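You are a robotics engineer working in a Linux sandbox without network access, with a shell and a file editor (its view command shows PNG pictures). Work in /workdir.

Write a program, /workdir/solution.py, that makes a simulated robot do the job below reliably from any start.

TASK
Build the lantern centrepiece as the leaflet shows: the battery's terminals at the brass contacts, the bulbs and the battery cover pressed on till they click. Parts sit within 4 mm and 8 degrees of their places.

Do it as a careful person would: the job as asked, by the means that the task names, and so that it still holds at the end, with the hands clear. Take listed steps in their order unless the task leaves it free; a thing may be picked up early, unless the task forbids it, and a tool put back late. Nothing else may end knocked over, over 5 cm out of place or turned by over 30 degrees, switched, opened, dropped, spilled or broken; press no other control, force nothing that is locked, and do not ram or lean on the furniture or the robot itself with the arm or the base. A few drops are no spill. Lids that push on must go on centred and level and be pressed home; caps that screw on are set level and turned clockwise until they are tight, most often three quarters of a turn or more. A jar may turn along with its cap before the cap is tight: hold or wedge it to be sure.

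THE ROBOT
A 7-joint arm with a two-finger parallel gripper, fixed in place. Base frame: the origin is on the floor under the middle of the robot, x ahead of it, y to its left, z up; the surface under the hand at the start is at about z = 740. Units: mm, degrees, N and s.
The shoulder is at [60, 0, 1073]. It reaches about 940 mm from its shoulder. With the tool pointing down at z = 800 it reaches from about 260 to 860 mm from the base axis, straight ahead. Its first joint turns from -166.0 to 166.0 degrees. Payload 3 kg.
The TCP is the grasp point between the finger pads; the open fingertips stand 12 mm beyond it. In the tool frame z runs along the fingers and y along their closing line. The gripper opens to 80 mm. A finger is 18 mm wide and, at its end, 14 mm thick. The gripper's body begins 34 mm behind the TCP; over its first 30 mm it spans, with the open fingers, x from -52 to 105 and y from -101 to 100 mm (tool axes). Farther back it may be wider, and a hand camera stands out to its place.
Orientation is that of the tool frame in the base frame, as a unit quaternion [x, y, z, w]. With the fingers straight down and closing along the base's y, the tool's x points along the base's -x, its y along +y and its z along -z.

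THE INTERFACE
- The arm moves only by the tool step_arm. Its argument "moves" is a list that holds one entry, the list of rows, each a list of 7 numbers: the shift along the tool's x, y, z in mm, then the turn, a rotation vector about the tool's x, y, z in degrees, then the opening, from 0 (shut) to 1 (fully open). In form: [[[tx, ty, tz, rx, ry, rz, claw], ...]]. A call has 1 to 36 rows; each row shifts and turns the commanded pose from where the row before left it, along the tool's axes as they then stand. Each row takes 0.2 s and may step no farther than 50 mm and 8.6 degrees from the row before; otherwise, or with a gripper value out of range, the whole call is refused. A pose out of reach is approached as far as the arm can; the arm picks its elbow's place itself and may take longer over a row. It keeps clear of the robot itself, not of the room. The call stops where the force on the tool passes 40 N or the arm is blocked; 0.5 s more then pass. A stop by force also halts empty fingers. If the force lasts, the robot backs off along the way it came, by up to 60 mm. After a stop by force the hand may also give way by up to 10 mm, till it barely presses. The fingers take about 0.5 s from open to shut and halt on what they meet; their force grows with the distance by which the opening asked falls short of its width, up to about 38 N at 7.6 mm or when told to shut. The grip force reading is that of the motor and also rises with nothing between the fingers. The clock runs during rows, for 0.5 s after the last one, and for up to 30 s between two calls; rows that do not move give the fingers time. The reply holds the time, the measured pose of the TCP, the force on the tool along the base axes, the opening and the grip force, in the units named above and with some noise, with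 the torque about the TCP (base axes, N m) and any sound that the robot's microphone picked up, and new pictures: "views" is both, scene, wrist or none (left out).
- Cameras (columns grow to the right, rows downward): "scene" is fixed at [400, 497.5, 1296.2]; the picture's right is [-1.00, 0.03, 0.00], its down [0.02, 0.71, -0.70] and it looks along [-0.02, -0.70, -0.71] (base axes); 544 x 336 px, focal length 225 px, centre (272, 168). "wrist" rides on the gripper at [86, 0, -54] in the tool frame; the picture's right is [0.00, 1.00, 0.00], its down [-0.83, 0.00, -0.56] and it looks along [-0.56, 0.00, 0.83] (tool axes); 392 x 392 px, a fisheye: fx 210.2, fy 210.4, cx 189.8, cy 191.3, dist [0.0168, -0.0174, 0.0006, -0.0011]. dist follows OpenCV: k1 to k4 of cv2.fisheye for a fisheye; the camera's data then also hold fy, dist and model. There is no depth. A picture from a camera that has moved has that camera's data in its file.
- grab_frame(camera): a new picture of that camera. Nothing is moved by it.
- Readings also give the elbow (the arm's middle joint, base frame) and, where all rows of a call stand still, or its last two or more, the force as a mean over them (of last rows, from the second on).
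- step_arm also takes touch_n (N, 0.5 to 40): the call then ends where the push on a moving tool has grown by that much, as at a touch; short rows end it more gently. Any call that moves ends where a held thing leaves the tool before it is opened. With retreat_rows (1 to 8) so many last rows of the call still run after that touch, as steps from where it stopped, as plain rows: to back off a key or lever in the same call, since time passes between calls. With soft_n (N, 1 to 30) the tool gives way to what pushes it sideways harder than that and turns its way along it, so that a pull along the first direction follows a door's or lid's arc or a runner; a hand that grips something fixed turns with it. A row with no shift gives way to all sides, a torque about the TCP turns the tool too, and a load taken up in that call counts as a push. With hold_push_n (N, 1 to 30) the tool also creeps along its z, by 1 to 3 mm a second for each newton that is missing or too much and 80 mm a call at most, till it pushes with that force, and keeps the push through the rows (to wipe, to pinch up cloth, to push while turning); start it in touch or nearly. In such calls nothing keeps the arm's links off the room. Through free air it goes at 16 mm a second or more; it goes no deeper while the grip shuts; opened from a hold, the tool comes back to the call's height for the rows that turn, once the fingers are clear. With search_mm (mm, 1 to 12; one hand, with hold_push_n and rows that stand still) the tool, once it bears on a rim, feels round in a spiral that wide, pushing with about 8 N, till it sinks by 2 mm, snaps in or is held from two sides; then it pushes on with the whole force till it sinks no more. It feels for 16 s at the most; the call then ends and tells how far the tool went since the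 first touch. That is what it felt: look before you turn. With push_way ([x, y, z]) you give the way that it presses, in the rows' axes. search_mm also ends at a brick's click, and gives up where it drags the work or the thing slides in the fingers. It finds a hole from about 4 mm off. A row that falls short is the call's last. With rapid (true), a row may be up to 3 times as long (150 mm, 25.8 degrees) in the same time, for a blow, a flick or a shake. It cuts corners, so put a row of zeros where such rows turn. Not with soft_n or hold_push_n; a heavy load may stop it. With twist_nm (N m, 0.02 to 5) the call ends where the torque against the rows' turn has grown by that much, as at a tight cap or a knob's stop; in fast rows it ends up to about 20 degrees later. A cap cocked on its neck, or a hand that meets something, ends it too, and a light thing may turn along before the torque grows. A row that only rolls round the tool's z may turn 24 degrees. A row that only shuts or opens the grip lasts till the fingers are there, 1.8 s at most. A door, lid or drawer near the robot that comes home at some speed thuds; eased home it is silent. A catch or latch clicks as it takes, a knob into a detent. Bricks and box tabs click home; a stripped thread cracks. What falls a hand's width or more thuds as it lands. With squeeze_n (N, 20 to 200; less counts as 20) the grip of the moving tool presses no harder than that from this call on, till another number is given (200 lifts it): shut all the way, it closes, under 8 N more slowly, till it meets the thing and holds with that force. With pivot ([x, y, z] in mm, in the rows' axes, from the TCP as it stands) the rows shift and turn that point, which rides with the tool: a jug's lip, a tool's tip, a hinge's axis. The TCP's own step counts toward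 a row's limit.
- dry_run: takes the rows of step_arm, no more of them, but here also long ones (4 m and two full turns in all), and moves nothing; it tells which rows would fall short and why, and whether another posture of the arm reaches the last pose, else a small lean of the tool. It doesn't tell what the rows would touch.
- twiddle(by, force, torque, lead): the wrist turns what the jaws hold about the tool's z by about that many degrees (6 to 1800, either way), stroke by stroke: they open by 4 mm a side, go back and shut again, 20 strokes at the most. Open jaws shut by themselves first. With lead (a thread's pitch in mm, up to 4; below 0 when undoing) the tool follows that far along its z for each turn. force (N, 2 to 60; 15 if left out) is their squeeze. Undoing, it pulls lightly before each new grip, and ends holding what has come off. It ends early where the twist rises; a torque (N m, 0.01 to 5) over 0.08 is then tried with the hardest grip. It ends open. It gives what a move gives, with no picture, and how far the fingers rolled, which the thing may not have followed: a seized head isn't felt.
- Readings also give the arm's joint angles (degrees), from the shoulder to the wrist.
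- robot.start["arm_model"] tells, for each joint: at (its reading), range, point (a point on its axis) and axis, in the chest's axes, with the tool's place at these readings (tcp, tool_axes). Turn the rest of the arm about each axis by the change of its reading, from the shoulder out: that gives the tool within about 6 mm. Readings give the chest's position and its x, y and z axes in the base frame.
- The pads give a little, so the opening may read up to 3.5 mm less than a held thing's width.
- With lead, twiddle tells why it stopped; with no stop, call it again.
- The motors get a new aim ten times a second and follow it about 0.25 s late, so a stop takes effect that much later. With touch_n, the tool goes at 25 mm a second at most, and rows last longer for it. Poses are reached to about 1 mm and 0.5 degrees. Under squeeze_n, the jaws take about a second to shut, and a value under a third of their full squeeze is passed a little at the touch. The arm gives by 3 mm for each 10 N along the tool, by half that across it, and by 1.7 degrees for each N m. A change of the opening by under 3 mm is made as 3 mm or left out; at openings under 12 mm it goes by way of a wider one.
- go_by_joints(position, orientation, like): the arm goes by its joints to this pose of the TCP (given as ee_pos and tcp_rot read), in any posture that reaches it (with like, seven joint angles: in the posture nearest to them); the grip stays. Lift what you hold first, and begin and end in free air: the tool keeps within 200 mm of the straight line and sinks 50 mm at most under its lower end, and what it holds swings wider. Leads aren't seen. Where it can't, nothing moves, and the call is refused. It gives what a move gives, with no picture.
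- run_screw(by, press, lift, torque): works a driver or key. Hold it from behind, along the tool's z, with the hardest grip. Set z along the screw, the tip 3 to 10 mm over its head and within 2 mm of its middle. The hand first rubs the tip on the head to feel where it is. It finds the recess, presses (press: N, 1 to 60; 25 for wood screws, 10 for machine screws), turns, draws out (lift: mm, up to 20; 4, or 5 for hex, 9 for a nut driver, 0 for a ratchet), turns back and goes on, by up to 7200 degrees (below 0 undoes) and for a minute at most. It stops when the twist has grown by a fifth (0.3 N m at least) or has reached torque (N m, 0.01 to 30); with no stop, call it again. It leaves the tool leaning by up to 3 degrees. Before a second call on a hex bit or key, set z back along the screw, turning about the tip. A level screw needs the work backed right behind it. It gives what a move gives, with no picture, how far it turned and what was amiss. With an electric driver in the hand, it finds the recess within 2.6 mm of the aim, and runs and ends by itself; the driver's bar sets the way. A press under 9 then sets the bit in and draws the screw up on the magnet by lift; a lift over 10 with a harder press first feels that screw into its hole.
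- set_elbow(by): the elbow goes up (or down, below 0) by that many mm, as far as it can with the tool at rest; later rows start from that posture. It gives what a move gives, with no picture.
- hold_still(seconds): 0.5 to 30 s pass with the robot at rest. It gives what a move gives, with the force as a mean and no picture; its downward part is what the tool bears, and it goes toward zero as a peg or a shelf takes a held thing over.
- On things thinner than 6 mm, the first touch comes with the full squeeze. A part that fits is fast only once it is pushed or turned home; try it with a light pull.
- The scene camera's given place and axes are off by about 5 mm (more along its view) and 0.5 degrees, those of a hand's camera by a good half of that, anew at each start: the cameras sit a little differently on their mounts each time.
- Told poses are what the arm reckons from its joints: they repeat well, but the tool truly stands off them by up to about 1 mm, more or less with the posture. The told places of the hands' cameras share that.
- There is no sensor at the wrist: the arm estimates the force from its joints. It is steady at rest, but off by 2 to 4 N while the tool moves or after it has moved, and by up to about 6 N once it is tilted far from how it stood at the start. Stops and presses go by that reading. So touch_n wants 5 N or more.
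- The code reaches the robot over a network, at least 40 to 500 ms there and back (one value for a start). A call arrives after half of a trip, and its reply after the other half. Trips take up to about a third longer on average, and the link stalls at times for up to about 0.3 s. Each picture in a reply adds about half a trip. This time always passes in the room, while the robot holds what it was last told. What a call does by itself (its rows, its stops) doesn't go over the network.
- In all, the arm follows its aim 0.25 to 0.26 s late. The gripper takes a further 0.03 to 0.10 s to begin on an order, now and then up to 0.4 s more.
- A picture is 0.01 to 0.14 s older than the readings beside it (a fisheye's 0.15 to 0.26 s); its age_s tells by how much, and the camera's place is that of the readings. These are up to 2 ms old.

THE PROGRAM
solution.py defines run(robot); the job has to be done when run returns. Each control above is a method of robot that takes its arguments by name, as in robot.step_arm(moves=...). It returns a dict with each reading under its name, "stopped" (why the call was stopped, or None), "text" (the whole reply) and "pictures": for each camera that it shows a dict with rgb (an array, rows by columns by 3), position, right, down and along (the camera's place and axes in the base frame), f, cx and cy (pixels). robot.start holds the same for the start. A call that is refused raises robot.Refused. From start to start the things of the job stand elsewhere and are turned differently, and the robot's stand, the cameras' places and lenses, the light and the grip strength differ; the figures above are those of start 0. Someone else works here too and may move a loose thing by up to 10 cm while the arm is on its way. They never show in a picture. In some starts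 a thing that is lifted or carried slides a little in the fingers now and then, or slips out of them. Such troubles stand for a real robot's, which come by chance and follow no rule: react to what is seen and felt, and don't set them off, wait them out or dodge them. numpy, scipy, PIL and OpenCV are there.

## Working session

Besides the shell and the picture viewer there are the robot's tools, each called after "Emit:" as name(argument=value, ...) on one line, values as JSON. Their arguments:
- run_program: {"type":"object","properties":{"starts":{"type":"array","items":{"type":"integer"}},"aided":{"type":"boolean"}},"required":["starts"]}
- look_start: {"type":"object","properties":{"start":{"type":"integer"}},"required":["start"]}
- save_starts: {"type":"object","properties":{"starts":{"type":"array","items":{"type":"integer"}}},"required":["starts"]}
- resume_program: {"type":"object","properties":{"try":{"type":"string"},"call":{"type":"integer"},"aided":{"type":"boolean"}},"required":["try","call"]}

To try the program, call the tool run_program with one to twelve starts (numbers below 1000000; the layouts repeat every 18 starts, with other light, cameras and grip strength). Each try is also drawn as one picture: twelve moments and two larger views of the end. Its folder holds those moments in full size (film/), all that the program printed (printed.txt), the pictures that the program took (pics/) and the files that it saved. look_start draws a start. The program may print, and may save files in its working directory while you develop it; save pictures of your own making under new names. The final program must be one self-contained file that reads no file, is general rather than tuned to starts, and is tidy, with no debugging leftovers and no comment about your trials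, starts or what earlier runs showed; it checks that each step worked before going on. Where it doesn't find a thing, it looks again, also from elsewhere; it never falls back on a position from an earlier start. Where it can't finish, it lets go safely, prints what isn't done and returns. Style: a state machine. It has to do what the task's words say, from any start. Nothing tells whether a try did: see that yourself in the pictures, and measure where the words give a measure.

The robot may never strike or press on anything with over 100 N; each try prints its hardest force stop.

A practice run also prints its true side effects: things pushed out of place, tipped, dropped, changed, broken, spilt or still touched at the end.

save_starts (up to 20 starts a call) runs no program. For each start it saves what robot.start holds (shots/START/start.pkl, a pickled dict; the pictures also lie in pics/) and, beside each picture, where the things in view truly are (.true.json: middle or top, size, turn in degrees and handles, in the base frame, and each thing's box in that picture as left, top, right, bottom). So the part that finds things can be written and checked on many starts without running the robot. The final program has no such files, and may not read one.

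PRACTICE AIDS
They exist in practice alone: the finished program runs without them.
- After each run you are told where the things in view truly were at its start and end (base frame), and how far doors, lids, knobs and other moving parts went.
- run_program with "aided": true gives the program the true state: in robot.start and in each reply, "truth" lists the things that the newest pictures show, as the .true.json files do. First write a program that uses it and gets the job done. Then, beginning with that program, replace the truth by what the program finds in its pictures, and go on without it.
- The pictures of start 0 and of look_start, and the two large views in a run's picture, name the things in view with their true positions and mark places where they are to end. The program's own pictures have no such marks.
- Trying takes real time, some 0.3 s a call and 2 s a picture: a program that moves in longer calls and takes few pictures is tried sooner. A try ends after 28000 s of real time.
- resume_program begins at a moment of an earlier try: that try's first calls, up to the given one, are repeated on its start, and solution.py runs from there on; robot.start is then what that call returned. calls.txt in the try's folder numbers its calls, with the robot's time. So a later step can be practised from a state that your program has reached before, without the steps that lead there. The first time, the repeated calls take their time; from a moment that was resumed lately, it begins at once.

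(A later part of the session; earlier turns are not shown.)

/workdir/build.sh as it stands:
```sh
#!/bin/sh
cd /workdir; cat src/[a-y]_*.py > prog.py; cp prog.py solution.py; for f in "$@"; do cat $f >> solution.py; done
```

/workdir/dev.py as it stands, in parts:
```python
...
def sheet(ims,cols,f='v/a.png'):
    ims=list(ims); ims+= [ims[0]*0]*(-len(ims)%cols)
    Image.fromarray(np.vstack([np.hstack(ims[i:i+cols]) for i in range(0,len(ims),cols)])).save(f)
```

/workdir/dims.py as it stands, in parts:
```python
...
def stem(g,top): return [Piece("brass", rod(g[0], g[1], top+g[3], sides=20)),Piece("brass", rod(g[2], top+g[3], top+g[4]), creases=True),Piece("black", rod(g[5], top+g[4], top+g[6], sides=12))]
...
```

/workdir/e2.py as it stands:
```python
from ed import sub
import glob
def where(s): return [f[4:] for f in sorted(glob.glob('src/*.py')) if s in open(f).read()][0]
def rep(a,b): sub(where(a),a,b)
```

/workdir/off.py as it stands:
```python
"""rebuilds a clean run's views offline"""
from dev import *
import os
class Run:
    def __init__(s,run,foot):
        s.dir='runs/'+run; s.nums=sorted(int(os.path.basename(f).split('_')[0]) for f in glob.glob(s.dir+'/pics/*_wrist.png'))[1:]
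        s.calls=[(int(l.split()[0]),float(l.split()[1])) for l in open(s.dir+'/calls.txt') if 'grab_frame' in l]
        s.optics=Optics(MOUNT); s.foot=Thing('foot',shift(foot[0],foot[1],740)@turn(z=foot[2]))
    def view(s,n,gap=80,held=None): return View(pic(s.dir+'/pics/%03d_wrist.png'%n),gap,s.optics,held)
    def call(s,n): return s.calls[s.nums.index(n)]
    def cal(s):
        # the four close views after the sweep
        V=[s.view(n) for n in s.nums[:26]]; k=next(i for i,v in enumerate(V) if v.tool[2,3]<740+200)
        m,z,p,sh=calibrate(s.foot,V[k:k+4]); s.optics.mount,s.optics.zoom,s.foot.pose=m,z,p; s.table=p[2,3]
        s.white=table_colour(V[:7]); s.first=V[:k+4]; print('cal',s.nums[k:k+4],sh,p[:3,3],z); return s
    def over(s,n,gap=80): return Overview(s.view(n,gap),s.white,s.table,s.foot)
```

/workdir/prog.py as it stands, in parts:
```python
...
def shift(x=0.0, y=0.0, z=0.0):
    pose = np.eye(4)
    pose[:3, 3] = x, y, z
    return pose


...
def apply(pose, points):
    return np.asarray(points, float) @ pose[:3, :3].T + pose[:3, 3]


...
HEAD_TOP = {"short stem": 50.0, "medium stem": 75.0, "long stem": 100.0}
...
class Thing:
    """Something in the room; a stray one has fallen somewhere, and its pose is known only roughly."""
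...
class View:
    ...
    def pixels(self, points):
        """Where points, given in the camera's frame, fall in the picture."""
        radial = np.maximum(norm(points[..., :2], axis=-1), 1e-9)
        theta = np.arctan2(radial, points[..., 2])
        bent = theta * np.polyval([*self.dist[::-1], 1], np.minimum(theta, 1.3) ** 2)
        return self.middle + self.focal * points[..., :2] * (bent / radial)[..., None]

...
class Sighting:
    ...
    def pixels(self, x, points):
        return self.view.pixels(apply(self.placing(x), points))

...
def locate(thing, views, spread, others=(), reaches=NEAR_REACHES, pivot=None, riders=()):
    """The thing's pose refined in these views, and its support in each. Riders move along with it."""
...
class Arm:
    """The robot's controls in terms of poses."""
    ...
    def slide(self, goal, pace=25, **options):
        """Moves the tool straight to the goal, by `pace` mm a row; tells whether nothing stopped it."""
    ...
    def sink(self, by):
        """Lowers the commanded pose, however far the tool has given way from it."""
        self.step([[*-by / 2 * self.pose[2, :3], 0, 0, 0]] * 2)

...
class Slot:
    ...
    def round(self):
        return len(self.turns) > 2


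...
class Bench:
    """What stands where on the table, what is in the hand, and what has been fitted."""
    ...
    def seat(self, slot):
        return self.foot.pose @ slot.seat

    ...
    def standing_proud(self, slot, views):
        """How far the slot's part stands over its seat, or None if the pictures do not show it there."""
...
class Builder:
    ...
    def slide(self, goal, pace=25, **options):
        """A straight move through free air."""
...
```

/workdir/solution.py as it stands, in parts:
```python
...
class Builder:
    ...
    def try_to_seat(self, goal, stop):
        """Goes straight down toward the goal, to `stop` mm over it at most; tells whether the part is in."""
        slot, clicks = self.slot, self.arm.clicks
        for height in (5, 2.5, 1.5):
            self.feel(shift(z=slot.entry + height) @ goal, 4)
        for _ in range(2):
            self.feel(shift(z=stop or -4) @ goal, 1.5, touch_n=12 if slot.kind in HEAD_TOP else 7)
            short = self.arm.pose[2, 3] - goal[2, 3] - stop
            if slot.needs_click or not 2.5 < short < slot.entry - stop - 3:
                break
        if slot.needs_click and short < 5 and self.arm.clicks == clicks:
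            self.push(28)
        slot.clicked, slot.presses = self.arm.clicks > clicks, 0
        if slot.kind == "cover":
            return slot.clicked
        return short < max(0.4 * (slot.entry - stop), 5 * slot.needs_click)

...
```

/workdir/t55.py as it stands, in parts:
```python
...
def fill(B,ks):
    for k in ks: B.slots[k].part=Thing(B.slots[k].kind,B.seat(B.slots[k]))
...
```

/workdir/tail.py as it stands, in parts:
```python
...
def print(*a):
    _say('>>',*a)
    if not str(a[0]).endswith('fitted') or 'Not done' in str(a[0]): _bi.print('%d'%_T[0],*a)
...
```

```bash
cd /workdir && export OMP_NUM_THREADS=1 OPENBLAS_NUM_THREADS=1 && cat src/d_arm.py | sed -n 55,125p; cat t72.py; python - <<'E'
from off import *
R=Run('044_start272',(465,115,176))
print(' '.join('%d:%d:%s'%(n,R.call(n)[0],','.join('%d'%x for x in R.view(n).tool[:3,3])) for n in R.nums if 385<n<600))
E
```

```text
            step *= 0.3 / np.maximum(abs(step).max(1, keepdims=True), 0.3)
            joints = np.clip(joints + np.degrees(step), self.low + 6, self.high - 6)
        return joints, (norm(error[..., 0], axis=1) < 0.002) & (joints[:, 3] > 33)

    def around_shoulder(self, bearing, radius, z):
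        return shift(*self.shoulder[:2], z) @ turn(z=bearing) @ shift(radius)

    def polar(self, point):
        offset = (point[:2] - self.shoulder[:2])
        return heading(offset), norm(offset)


class Arm:
    """The robot's controls in terms of poses."""

    def __init__(self, robot):
        self.robot = robot
        self.opening, self.clicks = 1.0, 0
        self.read(robot.start)

    def read(self, reply):
        self.pose = shift(*reply["ee_pos"])
        self.pose[:3, :3] = Rotation.from_quat(reply["tcp_rot"]).as_matrix()
        self.joints, self.gap = np.array(reply["joint angles"]), reply["finger_gap"]
        self.force = np.array(reply["wrist_force"])
        self.stopped = reply.get("stopped")
        sounds = [line for line in reply.get("text", "").splitlines() if line.startswith("heard")]
        self.clicks += any("snap" in line or "click" in line for line in sounds)

    def step(self, rows, **options):
        rows = [[float(value) for value in row] + [self.opening] for row in rows]
        for first in range(0, len(rows), 36):
            self.read(self.robot.step_arm(moves=[rows[first:first + 36]], views="none", **options))
            if self.stopped:
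                break

    def slide(self, goal, pace=25, **options):
        """Moves the tool straight to the goal, by `pace` mm a row; tells whether nothing stopped it."""
        way = goal[:3, 3] - self.pose[:3, 3]
        spin = difference(np.eye(4), inv(self.pose) @ goal)[3:]
        count = max(1, int(np.ceil(max(norm(way) / pace, norm(spin) / 6))))
        self.step([[*(way @ (self.pose @ turn(*spin * k / count))[:3, :3] / count), *spin / count]
                   for k in range(count)], **options)
        return not self.stopped

    def sink(self, by):
        """Lowers the commanded pose, however far the tool has given way from it."""
        self.step([[*-by / 2 * self.pose[2, :3], 0, 0, 0]] * 2)

    def swing(self, goal, joints):
        """Goes to the goal by the joints, into this posture; tells whether the robot took the order."""
        try:
            self.read(self.robot.go_by_joints(position=goal[:3, 3].tolist(), like=joints.tolist(),
                                              orientation=Rotation.from_matrix(goal[:3, :3]).as_quat().tolist()))
        except self.robot.Refused:
            return False
        return True

    def jaws(self, gap, **options):
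        self.opening = float(np.clip(gap / 80, 0, 1))
        self.step(np.zeros((2, 6)), **options)

    def picture(self):
        self.read(self.robot.hold_still(seconds=0.5))
        return self.robot.grab_frame(camera="wrist")["pictures"]["wrist"]


"""For each bulb: the best close side view of it on its stem, upright, and its gap over the stem's head."""
from dev import *
FEET=eval(sys.argv[2]); pre=sys.argv[1]; ims=[]
for s,(x,y,yaw) in FEET.items():
    B=Bench(); B.foot=Thing('foot',shift(x,y,740)@turn(z=yaw))
    for sl in B.slots[1:12]: sl.part=Thing(sl.kind,B.seat(sl))
    V=[(f,View(pic(f),50,Optics(MOUNT))) for f in sorted(glob.glob('runs/%s_start%d/pics/*_wrist.png'%(pre,s)))[60:]]
    gaps=[]
    for sl in B.slots[7:12]:
        b,st=sl.part,sl.stem.part; best_=None
        for f,v in V:
            C=apply(inv(v.camera),[b.centre]); d=norm(C)
            if d>230 or not v.shows(C).all(): continue
            p,sh=locate(b,[v],(3,3,3,0,0,0),(),(6,4,2.5,1.5),riders=[st])
            sb=locate(Thing('bulb',p),[v],(.1,.1,.1,0,0,0),(),(1.5,))[1][0]
            sc=min(sh[0],sb)-d/1500
            if best_ is None or sc>best_[0]: best_=(sc,v,f,p)
        sc,v,f,p=best_; mv=p@inv(b.pose)
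        pb=locate(Thing('bulb',p),[v],(0,0,3,0,0,0))[0]; ps=locate(Thing(st.kind,mv@st.pose),[v],(0,0,3,0,0,0),[Thing('bulb',pb)])[0]
        gaps.append(pb[2,3]-ps[2,3]-HEAD_TOP[st.kind])
        c=p[:3,3]+[0,0,8]; w=unit(c-v.camera[:3,3]); r=unit(np.cross(w,UP)); u=np.cross(r,w)
        g=np.mgrid[30:-30:-.375,-24:24:.375]; px=v.pixels(apply(inv(v.camera),c+g[0][...,None]*u+g[1][...,None]*r)).astype(np.float32)
        im=cv2.remap(v.image,px[...,0],px[...,1],cv2.INTER_CUBIC).clip(0,255).astype(np.uint8); cv2.putText(im,str(s),(2,12),0,.45,(255,0,255),1); ims.append(im)
    print(s,np.round(gaps,1))
sheet(ims,10)
386:345:497,457,794 394:353:498,457,868 397:356:611,78,865 400:359:611,77,833 415:373:612,78,850 423:380:571,343,868 426:383:570,342,793 434:391:571,343,868 440:397:322,104,863 443:400:323,104,830 451:407:322,104,831 467:423:322,103,853 489:444:328,97,866 514:468:328,97,866 539:492:327,98,865 544:497:431,374,868 547:500:432,374,794 555:508:433,374,868 560:512:536,72,890 563:515:536,72,858 578:530:537,70,877 584:536:651,487,866 587:539:654,486,792 596:547:653,486,865
```

```bash
cd /workdir && export OMP_NUM_THREADS=1 OPENBLAS_NUM_THREADS=1 && sed -n 396,494p runs/044_start272/calls.txt | awk '{printf "%s:%s%s ", $1,$2,($4=="step_arm"?"":substr($4,1,1))}'; echo; python - <<'E'
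from t55 import *
R=Run('044_start272',(465,115,176)).cal(); B=Bench(); B.foot=R.foot; B.table=R.table; fill(B,range(8)); sl=B.slots[8]; st=sl.stem.part; ims=[]
for n in (434,440,443,451,467,489,514,539):
    v=R.view(n,30); c=B.seat(sl)[:3,3]+[0,0,8] if n>434 else v.tool[:3,3]
    px=v.pixels(apply(inv(v.camera),c)).astype(int); x0,y0=np.clip(px-55,0,282)
    im=cv2.resize(v.image[y0:y0+110,x0:x0+110].astype(np.uint8),(300,300),interpolation=cv2.INTER_CUBIC); cv2.putText(im,str(n),(4,16),0,.55,(255,0,255),2); ims.append(im)
    if n>451:
        p,sh=locate(Thing('bulb',B.seat(sl)),[v],(3,3,3,0,0,0),(),(6,4,2.5,1.5),riders=[st]); mv=p@inv(B.seat(sl))
        pb=locate(Thing('bulb',p),[v],(0,0,3,0,0,0))[0]; ps=locate(Thing(st.kind,mv@st.pose),[v],(0,0,3,0,0,0),[Thing('bulb',pb)])[0]
        print(n,sh,'gap',pb[2,3]-ps[2,3]-HEAD_TOP[st.kind],B.standing_proud(sl,[v]) if setattr(sl,'part',Thing('bulb',B.seat(sl))) is None else 0)
sheet(ims,4)
E
```

```text
396:574.6h 397:574.9g 398:576.4 399:577.6h 400:577.8g 401:579.1 402:580.0 403:580.9 404:582.9 405:584.0 406:585.2h 407:585.4g 408:586.6 409:587.6 410:588.5 411:590.5 412:591.6 413:592.7 414:593.9 415:595.0 416:596.1 417:597.2 418:598.6 419:599.8 420:601.6 421:603.1 422:604.3h 423:604.5g 424:605.8 425:607.2 426:609.1g 427:610.2 428:613.4 429:614.5 430:615.6 431:616.8 432:617.9 433:619.0 434:620.2 435:621.3 436:622.4 437:623.6 438:624.7 439:625.8 440:626.9 441:628.3 442:629.8 443:631.0h 444:631.2g 445:632.5 446:634.2 447:635.2g 448:636.4 449:639.3 450:640.4 451:641.6 452:642.7 453:643.8 454:644.9 455:646.0 456:647.2 457:648.3 458:649.5 459:650.6 460:651.7 461:652.8 462:654.0 463:655.1 464:656.2 465:657.5 466:659.1 467:660.3h 468:660.5g 469:661.8 470:663.5 471:664.6g 472:665.7 473:669.1 474:670.3 475:671.4 476:672.5 477:673.7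 478:674.8 479:676.0 480:677.1 481:678.2 482:679.3 483:680.5 484:681.6 485:682.7 486:683.9 487:685.0 488:686.1 489:687.5 490:689.0 491:690.2h 492:690.4g 493:691.7 494:694.1g 
cal [65, 69, 72, 77] 0.9323584078405196 [464.54 115.83 740.17] 1.0005816572194695
467 [0.65] gap 1.4483405117339316 7.267189575013958
489 [0.64] gap 0.5617630550337935 3.5767791239961753
514 [0.67] gap 0.5606975440495034 0.40661452156837186
539 [0.67] gap 0.5444753251339307 3.5233685437017357
```

View /workdir/v/a.png

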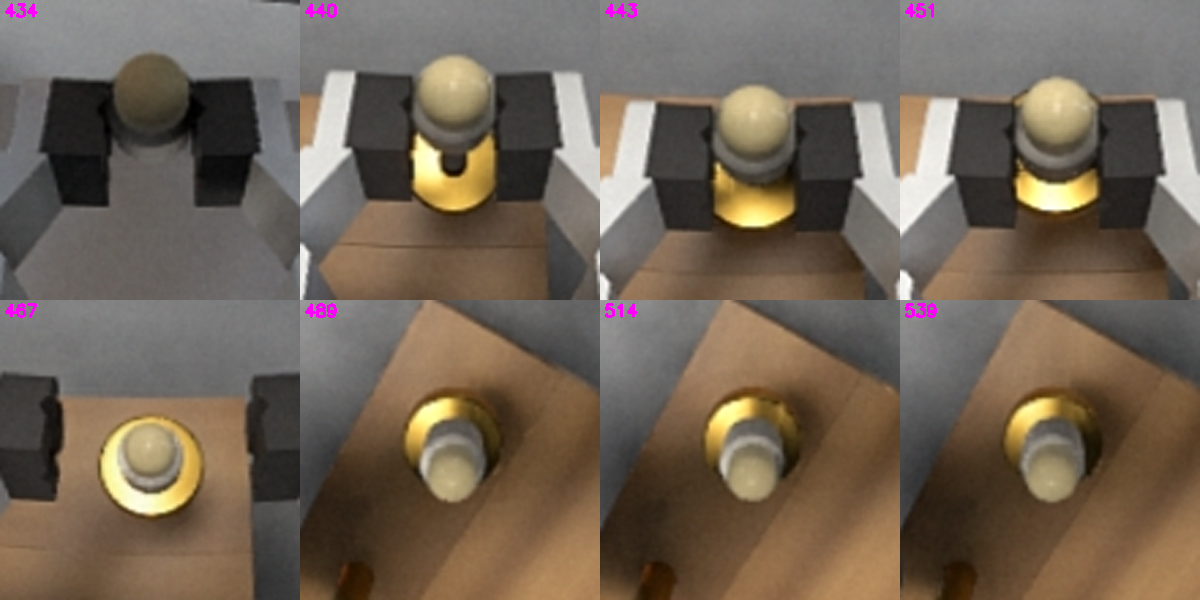

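```bash
cd /workdir && cat > probe.py <<'E'

def run(robot):
    arm=Arm(robot); arm.opening=0
    def say(r): print(round(r['time_s'],1),np.round(r['ee_pos'],1),r['wrist_force'],r['finger_gap'],r.get('stopped'),[l for l in r['text'].splitlines() if 'heard' in l or 'sound' in l],[(t['centre']) for t in r.get('truth') or [] if 'bulb' in t['name'] and t['centre'][0]<340])
    say(robot.start); rd=Arm.read
    def read(self,r): rd(self,r); say(r)
    Arm.read=read
    arm.push_log=0
    for _ in range(8):
        if arm.force[2]>28: break
        arm.sink(1.2)
E
./build.sh probe.py
```

```text
(no output)
```

Emit:
resume_program(try="044_start272", call=411)

```text
start 272: the program ran to its end; ended at 599 s after 7 calls; force stops 0; side effects: lights bulb3 is still touched; picture: runs/045_start272/film.png
truly, at the start (base frame, mm): oak centrepiece foot middle [465.0, 115.0, 754.0], turned 176.0 degrees; short stem middle [676.0, 282.0, 769.0], turned -126.0 degrees; small white lantern middle [649.0, -253.0, 763.0], turned -128.0 degrees; medium stem middle [733.0, 296.0, 781.0], turned 179.0 degrees; small yellow lantern middle [525.0, -28.0, 763.0], turned 180.0 degrees; long stem middle [518.0, 611.0, 794.0], turned -114.0 degrees; small red lantern middle [600.0, -55.0, 763.0], turned 90.0 degrees; medium stem middle [819.0, 443.0, 781.0], turned 178.0 degrees; small yellow lantern middle [674.0, -136.0, 763.0], turned -60.0 degrees; short stem middle [517.0, 243.0, 769.0], turned -139.0 degrees; small white lantern middle [447.0, -225.0, 763.0], turned 38.0 degrees; block battery middle [727.0, 18.0, 748.0], turned 2.0 degrees; lantern bulb middle [609.0, 239.0, 748.0], turned 20.0 degrees; lantern bulb middle [432.0, 373.0, 748.0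], turned 26.0 degrees; lantern bulb middle [496.0, 457.0, 748.0], turned 19.0 degrees; lantern bulb middle [572.0, 343.0, 748.0], turned -165.0 degrees
truly, at the end (base frame, mm): oak centrepiece foot middle [465.0, 116.0, 754.0], turned 176.0 degrees; short stem middle [323.0, 94.0, 777.0], turned 36.0 degrees; small white lantern middle [649.0, -253.0, 763.0], turned -128.0 degrees; medium stem middle [532.0, 81.0, 789.0], turned 145.0 degrees; small yellow lantern middle [525.0, -28.0, 763.0], turned 180.0 degrees; long stem middle [463.0, 85.0, 802.0], turned -162.0 degrees; small red lantern middle [600.0, -55.0, 763.0], turned 90.0 degrees; medium stem middle [393.0, 90.0, 789.0], turned -15.0 degrees; small yellow lantern middle [674.0, -136.0, 763.0], turned -60.0 degrees; short stem middle [603.0, 76.0, 777.0], turned -155.0 degrees; small white lantern middle [447.0, -225.0, 763.0], turned 38.0 degrees; lantern bulb middle [632.0, 191.0, 748.0], turned -99.0 degrees; lantern bulb middle [432.0, 373.0, 748.0], turned 26.0 degrees; lantern bulb middle [603.0, 76.0, 813.0], turned 10.0 degrees; lantern bulb middle [323.0, 93.0, 812.0], turned 74.0 degrees; lantern bulb middle [657.0, 486.0, 748.0], turned 8.0 degrees
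590.5 [323.1 103.  816.3] [0.5, 0.5, -2.7] 14.3 stopped in row 6: the force on the tool changed by as much as was asked; the commanded pose now lies on the row's line, as far along as the tool got [] []
591.6 [323.3 102.9 816.2] [-0.2, 1.2, 0.2] 14.3 None [] []
592.7 [323.5 102.9 816. ] [-0.8, 1.1, 4.4] 14.3 None [] []
593.9 [323.6 103.  815.8] [-1.4, 0.5, 12.3] 14.3 None [] []
595.0 [323.5 103.  815.8] [-0.7, 0.8, 16.2] 14.3 None [] []
596.1 [323.7 103.6 815.8] [-0.5, -0.8, 20.6] 14.3 None [] []
597.2 [323.8 103.5 815.8] [-0.9, 0.1, 24.5] 14.3 None [] []
598.6 [323.9 103.7 815.7] [-0.3, -0.3, 28.7] 14.3 None [] []
```

```bash
cd /workdir && cat > probe.py <<'E'

def run(robot):
    arm=Arm(robot); arm.opening=0
    def say(r): print(round(r['time_s'],1),np.round(r['ee_pos'],1),r['wrist_force'],r['finger_gap'],r.get('stopped'),[l for l in r['text'].splitlines() if 'heard' in l or 'sound' in l])
    say(robot.start)
    arm.slide(shift(z=12)@arm.pose,12); say(robot.hold_still(seconds=0.5))
E
./build.sh probe.py
```

```text
(no output)
```

Emit:
resume_program(try="044_start272", call=404)

```text
start 272: the program ran to its end; ended at 585 s after 2 calls; force stops 0; side effects: lights bulb3 is still touched; picture: runs/046_start272/film.png
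truly, at the start (base frame, mm): oak centrepiece foot middle [465.0, 115.0, 754.0], turned 176.0 degrees; short stem middle [676.0, 282.0, 769.0], turned -126.0 degrees; small white lantern middle [649.0, -253.0, 763.0], turned -128.0 degrees; medium stem middle [733.0, 296.0, 781.0], turned 179.0 degrees; small yellow lantern middle [525.0, -28.0, 763.0], turned 180.0 degrees; long stem middle [518.0, 611.0, 794.0], turned -114.0 degrees; small red lantern middle [600.0, -55.0, 763.0], turned 90.0 degrees; medium stem middle [819.0, 443.0, 781.0], turned 178.0 degrees; small yellow lantern middle [674.0, -136.0, 763.0], turned -60.0 degrees; short stem middle [517.0, 243.0, 769.0], turned -139.0 degrees; small white lantern middle [447.0, -225.0, 763.0], turned 38.0 degrees; block battery middle [727.0, 18.0, 748.0], turned 2.0 degrees; lantern bulb middle [609.0, 239.0, 748.0], turned 20.0 degrees; lantern bulb middle [432.0, 373.0, 748.0], turned 26.0 degrees; lantern bulb middle [496.0, 457.0, 748.0], turned 19.0 degrees; lantern bulb middle [572.0, 343.0, 748.0], turned -165.0 degrees
truly, at the end (base frame, mm): oak centrepiece foot middle [465.0, 116.0, 754.0], turned 176.0 degrees; short stem middle [323.0, 95.0, 790.0], turned 35.0 degrees; small white lantern middle [649.0, -253.0, 763.0], turned -128.0 degrees; medium stem middle [532.0, 81.0, 789.0], turned 145.0 degrees; small yellow lantern middle [525.0, -28.0, 763.0], turned 180.0 degrees; long stem middle [463.0, 85.0, 802.0], turned -162.0 degrees; small red lantern middle [600.0, -55.0, 763.0], turned 90.0 degrees; medium stem middle [393.0, 90.0, 789.0], turned -15.0 degrees; small yellow lantern middle [674.0, -136.0, 763.0], turned -60.0 degrees; short stem middle [603.0, 76.0, 777.0], turned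 -155.0 degrees; small white lantern middle [447.0, -225.0, 763.0], turned 38.0 degrees; lantern bulb middle [632.0, 191.0, 748.0], turned -99.0 degrees; lantern bulb middle [432.0, 373.0, 748.0], turned 26.0 degrees; lantern bulb middle [603.0, 76.0, 813.0], turned 10.0 degrees; lantern bulb middle [322.0, 95.0, 825.0], turned 74.0 degrees; lantern bulb middle [657.0, 486.0, 748.0], turned 8.0 degrees
582.9 [323.8 105.6 816.7] [1.8, 1.3, -4.5] 14.3 stopped in row 6: the force on the tool changed by as much as was asked; the commanded pose now lies on the row's line, as far along as the tool got ['heard: snap']
585.0 [323.4 105.1 829. ] [1.2, 0.8, -4.5] 14.3 None []
```

```bash
cd /workdir && export OMP_NUM_THREADS=1 OPENBLAS_NUM_THREADS=1 && cat > e7.py <<'E'
from e2 import *
rep('''        slot.clicked, slot.presses = self.arm.clicks > clicks, 0
        if slot.kind == "cover":
            return slot.clicked
''','''        slot.clicked, slot.presses = slot.needs_click and self.arm.clicks > clicks, 0
        if slot.clicked or slot.kind == "cover":
            return slot.clicked
''')
E
python e7.py; ./build.sh && python lint.py && cp solution.py v/final_v11.py && rm -rf src_v11 && cp -r src src_v11; diff v/final_v10.py solution.py; grep -n "\.clicked" solution.py | cut -c1-140; python t70.py 044 "{266:(401,-226,14),273:(605,138,-99),265:(480,195,105),272:(465,115,176)}"
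```

```text
2206 lines
2097,2098c2097,2098
<         slot.clicked, slot.presses = self.arm.clicks > clicks, 0
<         if slot.kind == "cover":
---
>         slot.clicked, slot.presses = slot.needs_click and self.arm.clicks > clicks, 0
>         if slot.clicked or slot.kind == "cover":
1708:                  for slot in self.bench.slots if not slot.part or slot.needs_click and not slot.clicked]
1929:        may_stay = not slot.adopted and (slot.clicked or slot.kind != "cover")
2008:        self.slot.clicked = self.slot.adopted = False
2097:        slot.clicked, slot.presses = slot.needs_click and self.arm.clicks > clicks, 0
2098:        if slot.clicked or slot.kind == "cover":
2099:            return slot.clicked
2114:        if (not slot.clicked if slot.needs_click else proud > 3.5) and slot.presses < 3:
2133:        slot.clicked |= self.arm.clicks > clicks
```

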